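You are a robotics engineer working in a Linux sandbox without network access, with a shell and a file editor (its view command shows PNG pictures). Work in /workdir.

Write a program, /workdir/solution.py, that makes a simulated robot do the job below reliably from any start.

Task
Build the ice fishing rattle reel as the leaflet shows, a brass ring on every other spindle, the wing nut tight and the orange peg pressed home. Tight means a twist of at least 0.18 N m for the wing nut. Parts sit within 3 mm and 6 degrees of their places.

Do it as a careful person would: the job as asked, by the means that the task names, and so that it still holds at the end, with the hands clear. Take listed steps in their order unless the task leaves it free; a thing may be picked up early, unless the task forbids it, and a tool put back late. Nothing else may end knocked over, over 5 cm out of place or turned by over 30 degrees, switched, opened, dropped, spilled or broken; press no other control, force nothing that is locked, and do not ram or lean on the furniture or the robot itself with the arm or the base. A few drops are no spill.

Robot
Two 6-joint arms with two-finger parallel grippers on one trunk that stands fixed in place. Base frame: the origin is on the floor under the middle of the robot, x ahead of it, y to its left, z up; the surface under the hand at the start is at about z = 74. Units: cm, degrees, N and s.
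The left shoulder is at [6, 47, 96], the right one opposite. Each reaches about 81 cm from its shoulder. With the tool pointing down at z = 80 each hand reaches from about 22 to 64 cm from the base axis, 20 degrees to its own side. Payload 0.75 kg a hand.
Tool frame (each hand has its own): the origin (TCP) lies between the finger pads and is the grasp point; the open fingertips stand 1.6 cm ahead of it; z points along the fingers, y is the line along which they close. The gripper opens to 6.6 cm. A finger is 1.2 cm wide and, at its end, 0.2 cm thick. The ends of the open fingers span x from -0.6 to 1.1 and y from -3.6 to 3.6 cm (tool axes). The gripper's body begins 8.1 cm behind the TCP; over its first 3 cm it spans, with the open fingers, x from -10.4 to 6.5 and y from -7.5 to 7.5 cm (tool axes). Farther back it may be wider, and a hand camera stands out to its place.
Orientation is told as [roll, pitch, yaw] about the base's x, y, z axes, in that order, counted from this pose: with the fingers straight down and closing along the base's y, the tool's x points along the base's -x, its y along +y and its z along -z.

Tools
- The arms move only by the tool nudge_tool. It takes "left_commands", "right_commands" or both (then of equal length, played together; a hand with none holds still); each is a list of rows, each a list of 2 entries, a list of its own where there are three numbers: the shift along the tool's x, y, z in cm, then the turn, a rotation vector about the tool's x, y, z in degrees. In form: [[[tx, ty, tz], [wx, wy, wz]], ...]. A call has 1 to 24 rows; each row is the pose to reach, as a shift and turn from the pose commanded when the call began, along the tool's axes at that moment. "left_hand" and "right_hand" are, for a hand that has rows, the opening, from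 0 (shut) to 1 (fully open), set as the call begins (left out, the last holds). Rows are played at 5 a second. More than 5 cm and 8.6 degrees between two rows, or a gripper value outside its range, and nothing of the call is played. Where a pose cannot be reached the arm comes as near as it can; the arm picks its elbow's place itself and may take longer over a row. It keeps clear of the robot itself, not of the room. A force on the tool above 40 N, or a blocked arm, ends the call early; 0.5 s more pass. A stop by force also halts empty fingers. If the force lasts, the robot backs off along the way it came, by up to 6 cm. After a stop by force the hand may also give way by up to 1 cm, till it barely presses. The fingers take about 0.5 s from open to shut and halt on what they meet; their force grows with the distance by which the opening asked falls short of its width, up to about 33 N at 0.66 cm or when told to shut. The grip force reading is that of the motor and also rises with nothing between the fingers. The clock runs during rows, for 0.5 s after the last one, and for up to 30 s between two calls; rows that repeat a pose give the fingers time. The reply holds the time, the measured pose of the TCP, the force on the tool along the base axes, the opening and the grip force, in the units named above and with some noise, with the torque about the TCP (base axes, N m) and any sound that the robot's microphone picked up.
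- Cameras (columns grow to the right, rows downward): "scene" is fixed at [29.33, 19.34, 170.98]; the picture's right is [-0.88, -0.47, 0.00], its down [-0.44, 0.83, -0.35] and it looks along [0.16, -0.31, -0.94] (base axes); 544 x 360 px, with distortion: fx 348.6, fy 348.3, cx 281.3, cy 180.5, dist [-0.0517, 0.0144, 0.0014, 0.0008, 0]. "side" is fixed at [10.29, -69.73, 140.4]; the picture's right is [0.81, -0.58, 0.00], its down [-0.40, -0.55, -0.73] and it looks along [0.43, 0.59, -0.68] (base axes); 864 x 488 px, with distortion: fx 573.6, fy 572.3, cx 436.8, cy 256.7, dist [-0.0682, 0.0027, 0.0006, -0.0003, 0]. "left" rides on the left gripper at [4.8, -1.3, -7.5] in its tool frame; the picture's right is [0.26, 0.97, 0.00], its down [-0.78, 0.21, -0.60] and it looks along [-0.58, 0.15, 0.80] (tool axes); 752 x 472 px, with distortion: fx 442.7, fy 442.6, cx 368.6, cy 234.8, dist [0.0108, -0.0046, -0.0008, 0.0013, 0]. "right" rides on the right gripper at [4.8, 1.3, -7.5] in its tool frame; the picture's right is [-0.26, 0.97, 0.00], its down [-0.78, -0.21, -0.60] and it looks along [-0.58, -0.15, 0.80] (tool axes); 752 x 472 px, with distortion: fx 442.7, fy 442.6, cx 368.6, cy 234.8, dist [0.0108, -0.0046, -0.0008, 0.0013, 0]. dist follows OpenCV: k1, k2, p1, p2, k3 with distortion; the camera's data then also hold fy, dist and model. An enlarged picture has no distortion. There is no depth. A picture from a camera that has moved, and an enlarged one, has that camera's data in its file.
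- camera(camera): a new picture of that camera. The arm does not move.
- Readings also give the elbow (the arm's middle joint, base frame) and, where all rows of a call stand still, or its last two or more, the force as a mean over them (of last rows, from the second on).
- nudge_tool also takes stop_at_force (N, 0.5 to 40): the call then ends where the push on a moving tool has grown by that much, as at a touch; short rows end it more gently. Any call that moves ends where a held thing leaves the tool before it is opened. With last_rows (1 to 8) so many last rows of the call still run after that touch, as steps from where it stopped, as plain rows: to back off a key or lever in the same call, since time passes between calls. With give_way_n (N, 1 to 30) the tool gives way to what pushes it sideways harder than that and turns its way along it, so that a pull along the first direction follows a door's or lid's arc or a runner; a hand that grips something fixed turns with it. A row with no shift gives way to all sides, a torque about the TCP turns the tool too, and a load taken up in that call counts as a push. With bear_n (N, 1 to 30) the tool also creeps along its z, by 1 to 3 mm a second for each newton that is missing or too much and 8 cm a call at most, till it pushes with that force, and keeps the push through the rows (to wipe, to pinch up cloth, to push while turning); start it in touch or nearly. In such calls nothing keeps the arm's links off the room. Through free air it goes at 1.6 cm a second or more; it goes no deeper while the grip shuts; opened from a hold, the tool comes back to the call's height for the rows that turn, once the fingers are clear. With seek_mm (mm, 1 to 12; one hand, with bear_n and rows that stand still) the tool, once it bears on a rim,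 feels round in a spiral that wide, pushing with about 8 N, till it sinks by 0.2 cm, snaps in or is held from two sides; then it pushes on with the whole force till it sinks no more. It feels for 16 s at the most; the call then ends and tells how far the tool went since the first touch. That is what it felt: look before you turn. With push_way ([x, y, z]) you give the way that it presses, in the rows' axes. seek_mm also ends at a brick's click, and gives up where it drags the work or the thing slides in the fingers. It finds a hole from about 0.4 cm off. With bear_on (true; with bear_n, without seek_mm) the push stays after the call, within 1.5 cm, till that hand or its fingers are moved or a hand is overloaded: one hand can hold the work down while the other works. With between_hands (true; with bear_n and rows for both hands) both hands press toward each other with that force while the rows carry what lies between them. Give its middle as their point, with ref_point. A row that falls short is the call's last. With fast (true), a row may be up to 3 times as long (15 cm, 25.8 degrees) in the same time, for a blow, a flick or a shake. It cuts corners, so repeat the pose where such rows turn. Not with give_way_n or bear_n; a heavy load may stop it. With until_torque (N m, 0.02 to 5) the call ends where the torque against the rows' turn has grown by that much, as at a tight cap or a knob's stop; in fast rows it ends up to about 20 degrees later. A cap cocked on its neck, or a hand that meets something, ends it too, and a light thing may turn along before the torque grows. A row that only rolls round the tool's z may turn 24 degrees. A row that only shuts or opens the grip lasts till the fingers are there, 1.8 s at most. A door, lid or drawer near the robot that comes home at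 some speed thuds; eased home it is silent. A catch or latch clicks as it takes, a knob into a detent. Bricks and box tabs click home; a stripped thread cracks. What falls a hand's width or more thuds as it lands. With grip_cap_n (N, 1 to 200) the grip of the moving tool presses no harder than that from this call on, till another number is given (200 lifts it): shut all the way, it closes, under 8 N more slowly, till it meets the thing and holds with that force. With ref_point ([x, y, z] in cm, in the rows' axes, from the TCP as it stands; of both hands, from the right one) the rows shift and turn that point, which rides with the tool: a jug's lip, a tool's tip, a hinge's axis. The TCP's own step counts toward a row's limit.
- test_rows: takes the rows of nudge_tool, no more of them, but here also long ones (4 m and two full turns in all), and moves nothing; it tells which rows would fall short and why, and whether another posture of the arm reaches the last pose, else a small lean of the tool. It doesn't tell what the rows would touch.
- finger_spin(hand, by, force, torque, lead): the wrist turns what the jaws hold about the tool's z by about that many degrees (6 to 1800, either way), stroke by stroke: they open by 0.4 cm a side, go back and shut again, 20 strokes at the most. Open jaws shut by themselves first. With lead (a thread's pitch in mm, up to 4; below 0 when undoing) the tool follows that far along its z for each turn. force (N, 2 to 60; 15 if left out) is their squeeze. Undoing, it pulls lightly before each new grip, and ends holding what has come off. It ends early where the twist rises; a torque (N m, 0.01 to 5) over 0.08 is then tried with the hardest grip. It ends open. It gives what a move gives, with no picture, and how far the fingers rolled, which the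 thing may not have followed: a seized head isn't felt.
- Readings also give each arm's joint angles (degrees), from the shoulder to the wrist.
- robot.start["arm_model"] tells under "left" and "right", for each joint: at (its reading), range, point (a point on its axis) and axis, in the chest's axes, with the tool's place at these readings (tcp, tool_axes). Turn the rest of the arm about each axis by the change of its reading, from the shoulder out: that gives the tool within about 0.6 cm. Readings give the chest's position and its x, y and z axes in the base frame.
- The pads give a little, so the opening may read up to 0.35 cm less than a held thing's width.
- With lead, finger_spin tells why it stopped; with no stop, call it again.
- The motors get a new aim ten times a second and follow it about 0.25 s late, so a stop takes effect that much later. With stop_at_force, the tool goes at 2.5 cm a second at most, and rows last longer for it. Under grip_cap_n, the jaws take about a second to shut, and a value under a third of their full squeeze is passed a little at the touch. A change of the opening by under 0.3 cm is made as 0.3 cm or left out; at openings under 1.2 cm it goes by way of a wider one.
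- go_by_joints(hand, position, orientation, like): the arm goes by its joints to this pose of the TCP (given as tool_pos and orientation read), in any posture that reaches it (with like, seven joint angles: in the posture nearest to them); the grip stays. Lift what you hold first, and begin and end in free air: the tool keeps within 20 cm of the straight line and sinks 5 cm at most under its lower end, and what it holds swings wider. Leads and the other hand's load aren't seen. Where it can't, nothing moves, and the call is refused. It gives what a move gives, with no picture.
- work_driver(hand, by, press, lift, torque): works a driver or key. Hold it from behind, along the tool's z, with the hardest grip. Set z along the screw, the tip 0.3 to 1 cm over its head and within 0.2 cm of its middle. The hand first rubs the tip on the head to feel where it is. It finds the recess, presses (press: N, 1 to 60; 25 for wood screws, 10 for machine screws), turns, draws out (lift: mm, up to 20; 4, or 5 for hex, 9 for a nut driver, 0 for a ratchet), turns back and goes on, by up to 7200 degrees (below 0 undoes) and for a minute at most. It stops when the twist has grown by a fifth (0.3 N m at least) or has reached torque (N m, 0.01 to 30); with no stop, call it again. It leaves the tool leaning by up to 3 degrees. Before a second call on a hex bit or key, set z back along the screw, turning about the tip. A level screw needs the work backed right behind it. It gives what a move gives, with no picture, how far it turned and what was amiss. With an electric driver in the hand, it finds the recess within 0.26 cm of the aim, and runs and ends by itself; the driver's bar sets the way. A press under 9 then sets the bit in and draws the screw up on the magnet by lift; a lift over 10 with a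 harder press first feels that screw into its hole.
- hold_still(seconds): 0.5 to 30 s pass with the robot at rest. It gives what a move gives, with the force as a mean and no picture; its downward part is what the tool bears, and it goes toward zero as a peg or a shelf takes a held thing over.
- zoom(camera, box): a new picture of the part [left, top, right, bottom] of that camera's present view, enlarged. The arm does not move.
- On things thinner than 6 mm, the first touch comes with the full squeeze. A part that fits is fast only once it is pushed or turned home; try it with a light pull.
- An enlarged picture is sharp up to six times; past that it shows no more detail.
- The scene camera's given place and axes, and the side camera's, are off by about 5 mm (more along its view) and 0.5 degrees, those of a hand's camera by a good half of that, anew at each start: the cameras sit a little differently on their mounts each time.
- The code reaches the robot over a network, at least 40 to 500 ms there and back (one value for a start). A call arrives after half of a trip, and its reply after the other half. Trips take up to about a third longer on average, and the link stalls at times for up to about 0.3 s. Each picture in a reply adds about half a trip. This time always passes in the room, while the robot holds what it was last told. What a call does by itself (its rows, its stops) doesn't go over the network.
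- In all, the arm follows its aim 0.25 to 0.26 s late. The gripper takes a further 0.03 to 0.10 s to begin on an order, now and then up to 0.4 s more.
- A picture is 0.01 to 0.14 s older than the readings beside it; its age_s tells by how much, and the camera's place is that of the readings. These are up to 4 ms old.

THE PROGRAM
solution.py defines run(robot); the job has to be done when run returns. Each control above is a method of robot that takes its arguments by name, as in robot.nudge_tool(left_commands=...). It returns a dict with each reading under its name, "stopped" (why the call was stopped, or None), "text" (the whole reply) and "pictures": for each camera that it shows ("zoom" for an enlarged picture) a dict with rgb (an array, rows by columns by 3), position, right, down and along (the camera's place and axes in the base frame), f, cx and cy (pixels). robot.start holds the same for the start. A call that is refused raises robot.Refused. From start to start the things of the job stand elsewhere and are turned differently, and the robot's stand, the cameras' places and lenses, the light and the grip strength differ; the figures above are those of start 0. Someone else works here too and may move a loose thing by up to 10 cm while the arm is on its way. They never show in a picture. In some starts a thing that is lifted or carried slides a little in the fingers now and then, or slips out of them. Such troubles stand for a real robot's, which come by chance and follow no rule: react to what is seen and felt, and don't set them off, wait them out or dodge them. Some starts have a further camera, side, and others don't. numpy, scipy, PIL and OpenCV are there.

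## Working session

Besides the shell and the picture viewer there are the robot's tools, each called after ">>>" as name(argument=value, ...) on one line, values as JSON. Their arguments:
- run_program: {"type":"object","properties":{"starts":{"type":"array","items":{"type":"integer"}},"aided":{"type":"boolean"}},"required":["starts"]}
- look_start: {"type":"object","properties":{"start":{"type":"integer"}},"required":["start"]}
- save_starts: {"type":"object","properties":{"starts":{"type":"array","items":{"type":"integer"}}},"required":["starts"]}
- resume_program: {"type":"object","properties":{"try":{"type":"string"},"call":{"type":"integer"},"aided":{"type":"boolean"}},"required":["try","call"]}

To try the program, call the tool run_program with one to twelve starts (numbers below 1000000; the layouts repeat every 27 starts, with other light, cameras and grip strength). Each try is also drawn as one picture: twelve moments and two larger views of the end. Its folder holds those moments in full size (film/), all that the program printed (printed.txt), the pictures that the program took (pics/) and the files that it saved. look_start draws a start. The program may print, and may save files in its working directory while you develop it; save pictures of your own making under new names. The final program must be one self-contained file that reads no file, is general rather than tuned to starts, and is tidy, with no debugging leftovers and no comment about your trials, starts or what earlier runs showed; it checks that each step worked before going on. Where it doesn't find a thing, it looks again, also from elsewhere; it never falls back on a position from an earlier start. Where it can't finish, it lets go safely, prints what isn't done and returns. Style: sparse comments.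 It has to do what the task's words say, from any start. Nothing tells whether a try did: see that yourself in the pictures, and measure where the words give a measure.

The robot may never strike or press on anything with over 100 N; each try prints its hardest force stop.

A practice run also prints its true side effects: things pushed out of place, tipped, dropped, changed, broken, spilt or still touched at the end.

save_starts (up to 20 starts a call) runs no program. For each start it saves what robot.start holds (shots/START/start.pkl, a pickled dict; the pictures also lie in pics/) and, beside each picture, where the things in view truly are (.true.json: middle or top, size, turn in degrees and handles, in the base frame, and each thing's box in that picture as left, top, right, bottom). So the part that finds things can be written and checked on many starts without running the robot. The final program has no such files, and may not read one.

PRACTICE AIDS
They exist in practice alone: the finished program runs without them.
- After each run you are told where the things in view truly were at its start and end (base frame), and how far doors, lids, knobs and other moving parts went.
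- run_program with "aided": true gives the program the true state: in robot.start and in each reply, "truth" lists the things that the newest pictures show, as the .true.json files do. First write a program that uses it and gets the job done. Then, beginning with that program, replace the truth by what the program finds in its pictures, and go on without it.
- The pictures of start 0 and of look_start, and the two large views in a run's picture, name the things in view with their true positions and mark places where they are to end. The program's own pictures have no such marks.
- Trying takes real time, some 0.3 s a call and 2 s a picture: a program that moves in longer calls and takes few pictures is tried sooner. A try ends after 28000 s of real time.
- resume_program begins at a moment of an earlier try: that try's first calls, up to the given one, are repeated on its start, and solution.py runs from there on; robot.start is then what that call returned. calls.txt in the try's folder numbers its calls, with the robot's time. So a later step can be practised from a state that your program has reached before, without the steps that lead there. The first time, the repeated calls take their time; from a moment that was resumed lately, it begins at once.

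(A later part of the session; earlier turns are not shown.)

```bash
cd /workdir; ls; ls runs | tail -20
```

```text
__pycache__
a1.py
a2.py
c1.py
c2.py
c3.py
d1.py
d2.py
d3.py
d4.py
dev.py
e1.py
e2.py
e3.py
e4.py
e5.py
e6.py
e7.py
e8.py
ed.py
exp.py
exp_1to9.py
exp_drop.py
exp_e.py
exp_far.py
exp_full.py
exp_id.py
exp_nut.py
exp_nut2.py
exp_p.py
exp_roll.py
exp_slip.py
exp_t.py
exp_tail.py
exp_thin.py
exp_tmp.py
final.py
g1.py
g2.py
g3.py
g4.py
h1.py
h2.py
lay.py
lg.sh
lib.py
lint.py
m1.py
m2.py
m3.py
m4.py
m5.py
m6.py
m7.py
m8.py
m9.py
mfit.py
mk.sh
mkover.py
mont.py
over
p1.py
p2.py
p3.py
p4.py
pics
plot.py
redo.py
runs
s1.py
s2.py
shots
showlog.py
showmoves.py
sim.py
slides.py
solution.py
src
src_ctx10
src_ctx11
src_ctx12
src_ctx12a
src_ctx4
src_ctx6
src_ctx8
src_ctx9
start0
t.py
t0.py
t1.py
t2.py
t3.py
t4.py
t5.py
t6.py
t7.py
t8.py
tw.sh
v
070_start367
070_start368
070_start369
070_start370
070_start371
070_start372
070_start373
071_start365
072_start374
072_start375
072_start376
072_start377
072_start378
072_start379
072_start380
072_start381
072_start382
072_start383
072_start384
072_start385
```

```bash
cd /workdir; ls -d tries/* 2>/dev/null | tail -15; ls -d */ ; wc -l src/*.py
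```

```text
__pycache__/
over/
pics/
runs/
shots/
src/
src_ctx10/
src_ctx11/
src_ctx12/
src_ctx12a/
src_ctx4/
src_ctx6/
src_ctx8/
src_ctx9/
start0/
v/
   123 src/10_geom.py
   155 src/20_models.py
    79 src/25_parts.py
   146 src/30_vision.py
   181 src/35_filter.py
   229 src/40_arm.py
    91 src/50_bench.py
   201 src/55_survey.py
   285 src/60_plan.py
   313 src/70_moves.py
   169 src/75_hunt.py
   541 src/80_job.py
    13 src/90_run.py
    93 src/kin0.py
   105 src/vis0.py
  2724 total
```

```bash
cd /workdir; ls runs/072_start377 runs/072_start377/film; cat runs/072_start377/printed.txt; ls runs/072_start379 runs/072_start379/film; cat runs/072_start379/printed.txt; cat runs/072_start384/printed.txt
```

```text
runs/072_start377:
calls.txt
film
film.png
pics
printed.txt
solution.py

runs/072_start377/film:
00_0s.png
01_103s.png
02_233s.png
03_492s.png
04_980s.png
05_1344s.png
06_1863s.png
07_2481s.png
08_3277s.png
09_3642s.png
10_4054s.png
11_4589s.png
there is no way to put the spacer on; looking again
no spacer is to be seen; looking again
no spacer is to be seen; looking again
there is no way to put the spacer on; looking again
there is no way to put the spacer on; looking again
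no spacer is to be seen; looking again
there is no way to put the spacer on; looking again
there is no way to put the spacer on; looking again
Stopped: too many attempts have failed. Not done: spacer (1 to fit), disc (2 to fit), sleeve (1 to fit), spindle (6 to fit), ring (3 to fit), washer (1 to fit), collar (1 to fit), wing nut (1 to fit), peg (1 to fit), tightening the wing nut, pressing the peg home.
runs/072_start379:
calls.txt
film
film.png
pics
printed.txt
solution.py

runs/072_start379/film:
00_0s.png
01_100s.png
02_151s.png
03_250s.png
04_397s.png
05_561s.png
06_873s.png
07_1058s.png
08_1210s.png
09_1389s.png
10_1562s.png
11_1788s.png
the fingers did not close on the disc; looking again
the washer is not held as it was; looking again
no washer is to be seen; looking again
the fingers did not close on the washer; looking again
the collar is not down on its seat; looking again
the fingers did not close on the collar; looking again
the collar is not down on its seat; looking again
the fallen collar cannot be reached; looking again
the fingers did not close on the collar; looking again
the fingers did not close on the collar; looking again
the fingers did not close on the collar; looking again
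the collar is not down on its seat; looking again
the collar is not down on its seat; looking again
the collar is not down on its seat; looking again
Stopped: too many attempts have failed. Not done: collar (1 to fit), wing nut (1 to fit), peg (1 to fit), tightening the wing nut, pressing the peg home.
the disc slipped out of the fingers; looking again
the fallen wing nut cannot be reached; looking again
there is no way to put the wing nut on; looking again
the reel arm does not hang level; looking again
there is no way to put the wing nut on; looking again
the reel arm does not hang level; looking again
there is no way to put the wing nut on; looking again
The rattle reel is built.
```

```bash
cd /workdir; cat src/10_geom.py src/25_parts.py src/40_arm.py src/50_bench.py
```

```text
"""Builds the rattle reel with both arms, guided by fitting the parts' shapes to the cameras' pictures.

Lengths are in cm and angles in radians; a pose is a 4 x 4 matrix.
"""
import bisect
import collections
import contextlib
import copy
import functools
import itertools

import cv2
import numpy as np
from scipy.spatial import ConvexHull, cKDTree

DEG = np.pi / 180
UP = np.array([0., 0., 1.])
TABLE = 74.0


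class Trouble(Exception):
    """A step did not work out; the suspect is a thing that may not be where it was thought to be."""

    def __init__(self, message, suspect=None):
        super().__init__(message)
        self.suspect = suspect


# ---------------------------------------------------------------- geometry

def expm(v):
    return cv2.Rodrigues(np.asarray(v, float))[0]


def logm(R):
    v = np.array([R[2, 1] - R[1, 2], R[0, 2] - R[2, 0], R[1, 0] - R[0, 1]]) / 2
    s = np.linalg.norm(v)
    angle = np.arctan2(s, (np.trace(R) - 1) / 2)
    return v * angle / max(s, 1e-12) if angle < 3 else cv2.Rodrigues(np.array(R))[0].ravel()


def ry(a):
    c, s = np.cos(a), np.sin(a)
    return np.array([[c, 0, s], [0, 1, 0], [-s, 0, c]])


def rz(a):
    c, s = np.cos(a), np.sin(a)
    return np.array([[c, -s, 0], [s, c, 0], [0, 0, 1]])


def pose(p=(0, 0, 0), R=None):
    T = np.eye(4)
    T[:3, 3] = p
    if R is not None:
        T[:3, :3] = R
    return T


def inv(T):
    return pose(-T[:3, :3].T @ T[:3, 3], T[:3, :3].T)


def apply(T, P):
    return np.asarray(P, float) @ T[:3, :3].T + T[:3, 3]


def bump(T, x):
    return T @ pose(x[:3], expm(x[3:6]))


def offset(A, B):
    """The x for which bump(A, x) is B."""
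    D = inv(A) @ B
    return np.r_[D[:3, 3], logm(D[:3, :3])]


def shifted(T, d):
    return pose(T[:3, 3] + d, T[:3, :3])


def unit(v):
    return v / (np.linalg.norm(v, axis=-1, keepdims=True) + 1e-12)


def turn_onto(a, b):
    w = np.cross(unit(a), unit(b))
    return expm(unit(w) * np.arctan2(np.linalg.norm(w), unit(a) @ unit(b)))


def wrap(a, period=2 * np.pi):
    return (a + period / 2) % period - period / 2


def bearing(v):
    return np.arctan2(v[1], v[0])


def heading(a):
    return np.array([np.cos(a), np.sin(a), 0.])


def lean(T):
    return np.arccos(np.clip(T[2, 2], -1, 1))


def yaw_of(T):
    return bearing((turn_onto(T[:3, 2], UP) @ T[:3, :3])[:, 0])


def upright(x, y, z, yaw=0.):
    return pose((x, y, z), rz(yaw))


def spaced(a, b, step):
    return np.linspace(a, b, int(np.ceil(np.linalg.norm(np.subtract(b, a)) / step)) + 1)


def facing(azimuth, tilt):
    """Tool axes: fingers down, then tipped forward by tilt toward the azimuth."""
    return rz(azimuth) @ ry(np.pi - tilt)


def section(xs, ys, z):
    return list(itertools.product(xs, ys, [z]))


FULL_OPENING = 6.6
FINGERTIP = np.array([.27, 0, 1.6])
FINGER = Block(section((-.23, .77), (0, .2), 1.6) + section((-1.92, 1.76), (.48, 2.3), -3.3), 5)
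KNUCKLE = Block(section((-1.92, 1.76), (.48, 2.3), -3.3) + section((-2.7, 2.9), (.6, 2.7), -4.6)
                + section((-2.7, 2.9), (.7, 2.7), -5.8) + section((-2, 2), (.8, 2.7), -7.3))
HOUSING = [box((-2, 2.1), (-7.5, 7.5), (-9.8, -7.2)), box((2, 6.5), (-2.4, 2.4), (-9.4, -7)),
           box((-4.2, 3.2), (-4, 4), (-23, -8.3)),
           Block([(x, y, z) for y in (-2.7, 2.7)
                  for x, z in ((-10.3, -9.1), (-11.5, -11.6), (-7.5, -13.7), (-4, -11), (-4, -13.3))])]


def jaws(width, shapes=(FINGER, KNUCKLE)):
    return [(shape, pose((0, s * width / 2, 0), np.diag([1, s, 1]))) for s in (1, -1) for shape in shapes]


def at_height(z):
    return pose((0, 0, z))


TAIL = 14.8
BOARD = Block([x * heading(0) + r * heading(a) + z * UP for x, r, n in ((0, 5.5, 48), (15, 2.2, 18))
               for a in np.arange(n) * 2 * np.pi / n for z in (.22, 2)], 2.5, slack=.15)
AXLE = Lathe([(.39, 2), (.39, 11.25), (.4, 12.85), (.3, 13)])
SOCKET = Pit([(.415, 1.88), (.535, 2)])
BASE = Group(BOARD, AXLE, (SOCKET, pose((TAIL, 0, 0))))
SPACER = tube(1.1, .44, 1.2, .05, .1)
DISC = Lathe([(6, 0), (6, 1), (1.5, 1.001), (1.5, 2.35), (1.45, 2.4)], bore(.44, 2.4, .1), bore(.44, 1, .12))
SLEEVE = tube(1.3, .44, 3.15, .05, .1)
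SPINDLE = Lathe([(.25, 0), (.4, .15), (.4, .899), (.6, .9), (.7, 1), (.7, 5.4), (.6, 5.5), (.4, 5.501), (.4, 6.25),
                 (.25, 6.4)])
RING = tube(1.15, .82, 1.2, .05, .08)
WASHER = tube(1.4, .44, .4, .04, .06)
COLLAR = tube(1.1, .44, .5, .04, .08)
BOSS = 1.7
WING = [(.84, .16), (1.2, .2), (1.91, 1.12), (1.96, 1.7), (1.61, 1.98), (1.11, 1.75), (.65, 1)]
NUT = Group(Lathe([(.9, 0), (.765, 1.02)], [(.435, 0), (.435, 1.02)]),
            *[Block([(s * x, y, z) for x, z in WING for y in (-.16, .16)], 6) for s in (1, -1)])
PEG = Lathe([(.27, 0), (.4, .16), (.4, 1.399), (.8, 1.4), (.8, 3.6), (.4, 4), (.4, 4.4), (.8, 4.8), (.8, 5.1),
             (.63, 5.25)])
RACK = box((-6, 6), (-4, 4), (0, 2.2))
TRAY = Group(box((-1.85, 8.15), (-2.2, 2.2), (0, 1.2)), box((-1.65, 6.15), (-.67, .67), (1.2, 2)),
             box((8.15, 12.15), (-2.2, 2.2), (0, 2.8)))

RACK_SEATS = [pose((x, y, 1.3)) for x in (-4, 0, 4) for y in (-2.2, 2.2)]
TRAY_SEATS = {'washer': pose((0, 0, 2)), 'collar': pose((4.5, 0, 2))}
LEAFLET = Block([(x, y, z) for y in (-21.5, 21.5) for x, z in ((0, 0), (15, 28), (22, 28), (22, 0))])
PLATFORM = box((-20, 18.3), (-62, 62), (80, 86.3))

FINISHED = Group(BOARD, Lathe([(6, 3.2), (6, 9.8), (1.5, 9.81), (1.5, 12), (2, 14.2), (.3, 14.21)]))


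def on_side(radius, length):
    return at_height(radius) @ pose(R=ry(np.pi / 2)) @ at_height(-length / 2)


STANDING = np.eye(4)
# grip: how high above the part's foot the fingertips take it; period: the turn after which it looks the same;
# lies: the ways in which it can rest on the bench, the steadiest first
Kind = collections.namedtuple('Kind', 'name shape colour width grip period lies', defaults=('', 0, 0, 0, [STANDING]))
KINDS = {k.name: k for k in (
    Kind('reel arm', BASE, 'tan', .8, 6.5, 2 * np.pi),
    Kind('disc', DISC, 'tan', 3, 1.15, np.pi / 3),
    Kind('rack', RACK, 'tan', period=np.pi),
    Kind('tray', TRAY, 'tan', period=2 * np.pi),
    Kind('peg', PEG, 'red', 1.6, 2.4, lies=[on_side(.8, PEG.high), STANDING]),
    Kind('spindle', SPINDLE, 'green', 1.4, 3.5, lies=[on_side(.7, SPINDLE.high), STANDING]),
    Kind('spacer', SPACER, 'white', 2.2, .1, lies=[STANDING, on_side(1.1, SPACER.high)]),
    Kind('sleeve', SLEEVE, 'black', 2.6, 1.2, lies=[STANDING, on_side(1.3, SLEEVE.high)]),
    Kind('ring', RING, 'brass', 2.3, .1, lies=[STANDING, on_side(1.15, RING.high)]),
    Kind('washer', WASHER, 'red', 2.8, -.55),
    Kind('collar', COLLAR, 'steel', 2.2, -.55),
    Kind('wing nut', NUT, 'steel', 3.9, .15, np.pi,
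         [STANDING] + [pose((-1, 0, .88), ry(97 * DEG) @ rz(a * DEG)) for a in (71, 109)]))}


# ---------------------------------------------------------------- arms

UPPER_ARM, FOREARM, WRIST, BEND = 30.58, 30.0, 19.97, 11.23 * DEG
LOWEST = np.array([-120, -60, 28, -150, 7, -168]) * DEG
HIGHEST = np.array([120, 70, 150, 150, 120, 168]) * DEG
FINGERS_DOWN = np.diag([-1., 1, -1])


def forward(q):
    """The tool's pose from the shoulder."""
    turn = rz(q[0])
    fore = turn @ ry(q[1] + q[2])
    R = fore @ rz(q[3]) @ ry(q[4]) @ rz(q[5])
    return pose(turn @ ry(q[1] + BEND)[:, 2] * UPPER_ARM + fore[:, 2] * FOREARM + R[:, 2] * WRIST, R)


def backward(T):
    w = T[:3, 3] - WRIST * T[:3, 2]
    d, line = np.linalg.norm(w), np.arctan2(np.hypot(w[0], w[1]), w[2])
    a = np.arccos(np.clip((UPPER_ARM ** 2 + d * d - FOREARM ** 2) / (2 * UPPER_ARM * d), -1, 1))
    b = np.arccos(np.clip((FOREARM ** 2 + d * d - UPPER_ARM ** 2) / (2 * FOREARM * d), -1, 1))
    M = (rz(bearing(w)) @ ry(line + b)).T @ T[:3, :3]
    return np.array([bearing(w), line - a - BEND, a + b + BEND, np.arctan2(M[1, 2], M[0, 2]),
                     np.arccos(np.clip(M[2, 2], -1, 1)), np.arctan2(M[2, 1], -M[2, 0])])


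def loads(q):
    """Gravity's torque on each joint, roughly from -1 to 1."""
    upper, s, c = np.sin(q[1] + BEND), np.sin(q[1] + q[2]), np.cos(q[1] + q[2])
    hand = s * np.cos(q[4]) + c * np.cos(q[3]) * np.sin(q[4])
    return np.array([0, .55 * upper + .35 * s + .1 * hand, .78 * s + .22 * hand, -s * np.sin(q[3]) * np.sin(q[4]),
                     c * np.sin(q[4]) + s * np.cos(q[3]) * np.cos(q[4]), 0])


def margin(q, ease=0.):
    """How far a posture is from the joints' limits, and from within ease of a stretched elbow or a straight wrist."""
    return min((q - LOWEST - [0, 0, ease, 0, ease, 0]).min(), (HIGHEST - q).min())


class Arm:
    """One arm. q is what its joints read; at() is where the tool truly is, as far as the filter knows."""
    DOUBT = np.r_[np.array([1, 1, 1, 2, 2, 2, .6, .6, .8, .8]) * DEG, .2, .12, .08, .2]
    SAG = np.array([0, 1.45, .62, .4, .2, 0]) * DEG
    PLAY = np.array([[.12, .35, .35, .24, .22, .25], [0, .65, 0, 0, 0, 0]]) * DEG
    STIFFNESS = np.array([16000, 16000, 16000, 2000, 2000, 2000])

    def __init__(self, robot, side, belief, pair):
        self.robot, self.side, self.belief, self.pair = robot, side, belief, pair
        self.sign = 1 if side == 'left' else -1
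        self.shoulder = np.array([6., 47 * self.sign, 96])
        self.slots = belief.add(len(self.DOUBT))
        belief.loosen(self.slots, self.DOUBT)
        self.trim = np.zeros((2, 6))
        self.take(robot.start)
        self.aim = None
        self.first = Picture(robot.start['pictures'][side])
        self.mount = inv(self.read) @ self.first.T
        self.camera = Frame(belief, self, self.mount, spread(.2, .45, .25, .25))
        self.load, self.span, self.snapped = None, 0., False

    def take(self, reply):
        roll, pitch, yaw = np.array(reply[self.side + '_orientation']) * DEG
        self.read = pose(reply[self.side + '_tool_pos'], rz(yaw) @ ry(pitch) @ expm([roll, 0, 0]) @ FINGERS_DOWN)
        self.q = backward(shifted(self.read, -self.shoulder))
        self.width, self.reply = reply[self.side + '_width'], reply

    def error(self, q):
        x = self.belief.x[self.slots]
        return x[:6] + np.r_[0, x[6:10], 0] * loads(q)

    def root(self):
        return self.shoulder + self.belief.x[self.slots[10]] * UP

    def at(self, q=None):
        q = self.q if q is None else q
        return shifted(forward(q + self.error(q)), self.root()) @ pose(self.belief.x[self.slots[11:]])

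    def chain(self):
        return list(self.slots)

    def joints(self, T):
        q = backward(shifted(T @ pose(-self.belief.x[self.slots[11:]]), -self.root()))
        return q - self.error(q - self.error(q))

    def picture(self, box=None):
        if box is None:
            picture = Picture(self.robot.camera(camera=self.side)['pictures'][self.side])
        else:
            picture = Picture(self.robot.zoom(camera=self.side, box=box)['pictures']['zoom'])
        self.q = backward(shifted(picture.T @ inv(self.mount), -self.shoulder))
        return picture

    def anchor(self):
        """Rows count from the commanded pose; this makes that pose known again."""
        self.aim = shifted(forward(self.q + self.lead(self.q, 0)), self.shoulder)
        M = self.aim[:3, :3] @ FINGERS_DOWN
        angles = np.array([np.arctan2(M[2, 1], M[2, 2]), -np.arcsin(M[2, 0]), bearing(M[:, 0])]) / DEG
        with contextlib.suppress(self.robot.Refused):
            self.take(self.robot.go_by_joints(hand=self.side, like=list(self.reply[self.side + '_joint angles']),
                                              position=self.aim[:3, 3].tolist(), orientation=angles.tolist()))

    def play(self, aims, opening=None, **options):
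        """Commands these joint angles, one after another; tells why the arm stopped early, if it did."""
        last = self.aimed()
        poses = [self.aim]
        for q in aims:
            turn = (23.5 if np.abs(q - last)[:5].max() < 1e-6 else 8.2) * DEG
            for n in itertools.count(int(np.abs(q - last).max() / turn) + 1):
                between = [shifted(forward(p), self.shoulder) for p in np.linspace(last, q, n + 1)]
                steps = np.array([offset(a, b).reshape(2, 3) for a, b in zip(between, between[1:])])
                if (np.linalg.norm(steps, axis=2) < [4.7, turn]).all():
                    break
            poses += between[1:]
            last = q
        if opening is not None:
            options[self.side + '_hand'] = float(np.clip(opening / FULL_OPENING, 0, 1))
        for i in range(1, len(poses), 24):
            rows = [offset(self.aim, T) for T in poses[i:i + 24]]
            options[self.side + '_commands'] = [[x[:3].tolist(), (x[3:] / DEG).tolist()] for x in rows]
            try:
                reply = self.robot.nudge_tool(**options)
            except self.robot.Refused as refusal:
                self.aim = None
                raise Trouble(f'the {self.side} arm did not take a move ({refusal})') from None
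            self.aim = poses[i + len(rows) - 1]
            self.snapped |= 'snap' in reply['text']
            stopped = 'out of reach' if 'out of reach' in reply['text'] else reply['stopped']
            for arm in self.pair:
                arm.take(reply)
                if reply['stopped'] or stopped and arm is self:
                    arm.aim = None
            TRACE('reply', self)
            for arm in self.pair:
                arm.check_load('left the tool' in reply['text'] or arm.width < .25)
            if stopped:
                return stopped

    def check_load(self, gone):
        if self.load and gone:
            part, self.load = self.load, None
            part.lose()
            raise Trouble(f'the {part.name} slipped out of the fingers')

    def check_span(self):
        """Fingers that lose a part over the axle or a spindle close on that instead."""
        self.check_load(self.width < self.span - .6)

    def lead(self, q, way):
        """How far the command must be ahead of joints that move this way, against weight and friction."""
        load = loads(q)
        return self.trim[0] - self.SAG * load + way * (self.PLAY[0] + self.PLAY[1] * np.abs(load) + self.trim[1])

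    def follow(self, path, opening=None, free=True, extra=0., **options):
        """Goes along a path of joint readings and eases into its end."""
        if self.aim is None:
            self.anchor()
        way, aims, mark = np.zeros(6), [], self.q
        TRACE('from', self)
        before = path[-2] if len(path) > 1 else self.q
        if np.abs(path[-1] - before).max() > DEG:
            path = path[:-1] + [before + k * (path[-1] - before) for k in (.6, .9, 1)]
        for q in path:
            moved = np.abs(q - mark) > np.array([.03, .05, .06, .1, .1, .15]) * DEG
            way, mark = np.where(moved, np.sign(q - mark), way), np.where(moved, q, mark)
            aims.append(q + self.lead(q, way))
        aims = list(np.array(aims) + extra)
        stopped = self.play(aims + aims[-1:], opening, **options)
        short = path[-1] - self.q
        TRACE('move', self, LOG['q0'], path, aims[-1], way, free, stopped)
        if stopped == 'out of reach':
            stopped = self.play(aims[-1:] * 2)
        if free and stopped:
            raise Trouble(f'the {self.side} arm was stopped on its way')
        if free and np.abs(short).max() > 2.5 * DEG:
            self.aim = None
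        elif free:
            self.trim += .12 * np.clip(short, -.5 * DEG, .5 * DEG) * [np.abs(way), .5 * way]
        return stopped

    def tip(self):
        return apply(self.at(), FINGERTIP)

    def hang(self, T):
        """How far the load hangs under the fingertips with the tool at this pose."""
        if self.load is None:
            return 0.
        return apply(T, FINGERTIP)[2] - apply(T @ self.load.local(), self.load.shape.skin)[:, 2].min() + .5

    def line(self, start, goal, step):
        """Joint readings along a straight line of the tool."""
        x = offset(start, goal)
        n = int(max(np.linalg.norm(x[:3]) / step, np.linalg.norm(x[3:]) / (2.2 * step * DEG))) + 1
        return [self.joints(bump(start, x * k / n)) for k in range(1, n + 1)]

    def glide(self, goal, step=1.5, **options):
        return self.follow(self.line(self.at(), goal, step), **options)

    def aimed(self):
        if self.aim is None:
            self.anchor()
        return backward(shifted(self.aim, -self.shoulder))

    def grip(self, opening, rows=3, **options):
        return self.play([self.aimed()] * rows, opening, **options)

    def roll(self, angle, step, push=0., **options):
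        """Turns the last joint; the others stay, but for a change of their push."""
        q = self.aimed() + push
        return self.play([q + a * np.eye(6)[5] for a in spaced(0, angle, step)[1:]], **options)

    def springs(self, force):
        """How far the joints' commands must go on for the fingertips to push with this force."""
        rates = np.array([apply(self.at(self.q + d), FINGERTIP) - self.tip() for d in np.eye(6) * 1e-4]) / 1e-4
        return rates @ force / self.STIFFNESS

    def arc(self, q0, q1, floor):
        """Joint readings from one posture to another, raised where the fingertips would dip under the floor."""
        A, B = self.at(q0), self.at(q1)
        n = int(max(np.abs(q1 - q0).max() / (6 * DEG), np.linalg.norm(A[:3, 3] - B[:3, 3]) / 3.5)) + 1
        path = []
        for k in range(1, n):
            q = q0 + (q1 - q0) * k / n
            for _ in range(3):
                tip = apply(self.at(q), FINGERTIP) - self.shoulder
                q[1] -= max(floor - self.shoulder[2] - tip[2], 0) / max(np.hypot(tip[0], tip[1]), 20)
            path.append(q)
        return path + [q1]


# ---------------------------------------------------------------- the bench and what is on it

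class Bench:
    def __init__(self, robot):
        self.robot, self.belief = robot, Filter()
        self.arms, self.things = [], []
        self.arms += [Arm(robot, side, self.belief, self.arms) for side in ('left', 'right')]

    def add(self, name):
        self.things.append(Thing(self.belief, KINDS[name]))
        return self.things[-1]

    def cover(self, camera, but=None):
        """All that may hide a thing from a camera, in that camera's frame."""
        solids = [(t.shape, t.at()) for t in self.things if t is not but]
        solids += [(shape, arm.at() @ T) for arm in self.arms for shape, T in jaws(arm.width)]
        solids += [(shape, arm.at()) for arm in self.arms if arm.slots[0] not in camera.chain() for shape in HOUSING]
        back = inv(camera.at())
        return Group((PLATFORM, back), *[(shape, back @ T) for shape, T in solids])

    def find_fingers(self, arm, picture):
        """The fingers in the picture tell how the camera sits on the hand."""
        tips = Thing(self.belief, Kind('fingers', Group(*jaws(arm.width, [FINGER]))), arm)
        return sight(picture, arm.camera, tips, Group(*[(s, inv(arm.camera.local()) @ T)
                                                       for s, T in jaws(arm.width, [KNUCKLE])]), .3)

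    def snapshot(self, arm, things):
        """A picture of the hand's camera, enlarged as far as these things are sure to stay in it."""
        spots = []
        for thing in things:
            T, _, S = self.belief.predict(arm.camera, thing)
            P = apply(T, thing.shape.skin)
            swing = min(3 * np.sqrt(S[5, 5]), 1) * np.linalg.norm(thing.shape.skin[:, :2], axis=1, keepdims=True)
            room = (3 * np.sqrt(np.linalg.eigvalsh(S[:3, :3])[1]) + swing + .4) * arm.first.f[0] / P[:, 2:].clip(4)
            spots += [arm.first.pixel(P) - room, arm.first.pixel(P) + room]
        size = arm.first.size
        low, high = np.vstack(spots).min(0).clip(0, size), np.vstack(spots).max(0).clip(0, size)
        half = size * max(((high - low) / size).max(), .25) / 2
        if half[0] > .42 * size[0]:
            return arm.picture()
        middle = np.clip((low + high) / 2, half, size - half)
        return arm.picture([int(v) for v in np.r_[middle - half, middle + half]])

    def see(self, arm, *things):
        return self.read(self.snapshot(arm, things), arm.camera, things)

    def shown(self, picture, camera, thing):
        """How much of a thing's outline is in sight; from 1 on it is enough to go by."""
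        T = inv(camera.at()) @ thing.at()
        eye = inv(T)[:3, 3]
        full = (~thing.shape.hides(thing.shape.edges(eye)[0], eye)).sum()
        return len(picture.outline(thing.shape, T, self.cover(camera, thing))[0]) / np.clip(.2 * full, 20, 45)

    def twist(self, thing, doubt):
        """A thing may have turned under the parts that sit on it."""
        way = np.zeros(len(self.belief.x))
        way[[t.slots[5] for t in self.things if t.parent is thing]] = -doubt
        way[thing.slots[5]] = doubt
        self.belief.P += np.outer(way, way)

    def find(self, picture, camera, thing, movable):
        """Looks for a thing where it should be and, if it fits poorly there, where these things may have taken it."""
        cover, before = self.cover(camera, thing), self.belief.P.copy()
        result = match(picture, camera, thing, thing.shape, cover)
        if result[0] < .66 and movable is not None:
            for host in movable:
                host.loosen(host.slack())
            if thing.shape is BASE:
                self.twist(thing, 15 * DEG)
            if sight(picture, camera, thing, cover, max(result[0] + .08, .55)):
                return True
            self.belief.P = before
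        return sight(picture, camera, thing, cover, result=result)

    def read(self, picture, camera, things):
        """Finds these things in a picture, the one that shows most first; tells which were found."""
        found, pinned, shown = {}, [], {t: self.shown(picture, camera, t) for t in things}
        for thing in sorted(things, key=lambda t: shown[t] * len(t.shape.skin) ** .5, reverse=True):
            movable = [host for host in thing.hosts()[:1 if thing.name == 'spindle' else None] if host not in pinned]
            movable = movable if shown[thing] > 1.5 else None
            found[thing] = shown[thing] > 1 and self.find(picture, camera, thing, movable)
            pinned += thing.hosts() * bool(found[thing])
        return [found[t] for t in things]


def viewpoint(target, azimuth, tilt, distance, angle=23 * DEG):
    """The tool's pose at which its camera has the target at this distance, just beyond the fingertips."""
    R = facing(azimuth, tilt)
    return pose(target - R @ [4.8 - distance * np.sin(angle), 0, distance * np.cos(angle) - 7.5], R)
```

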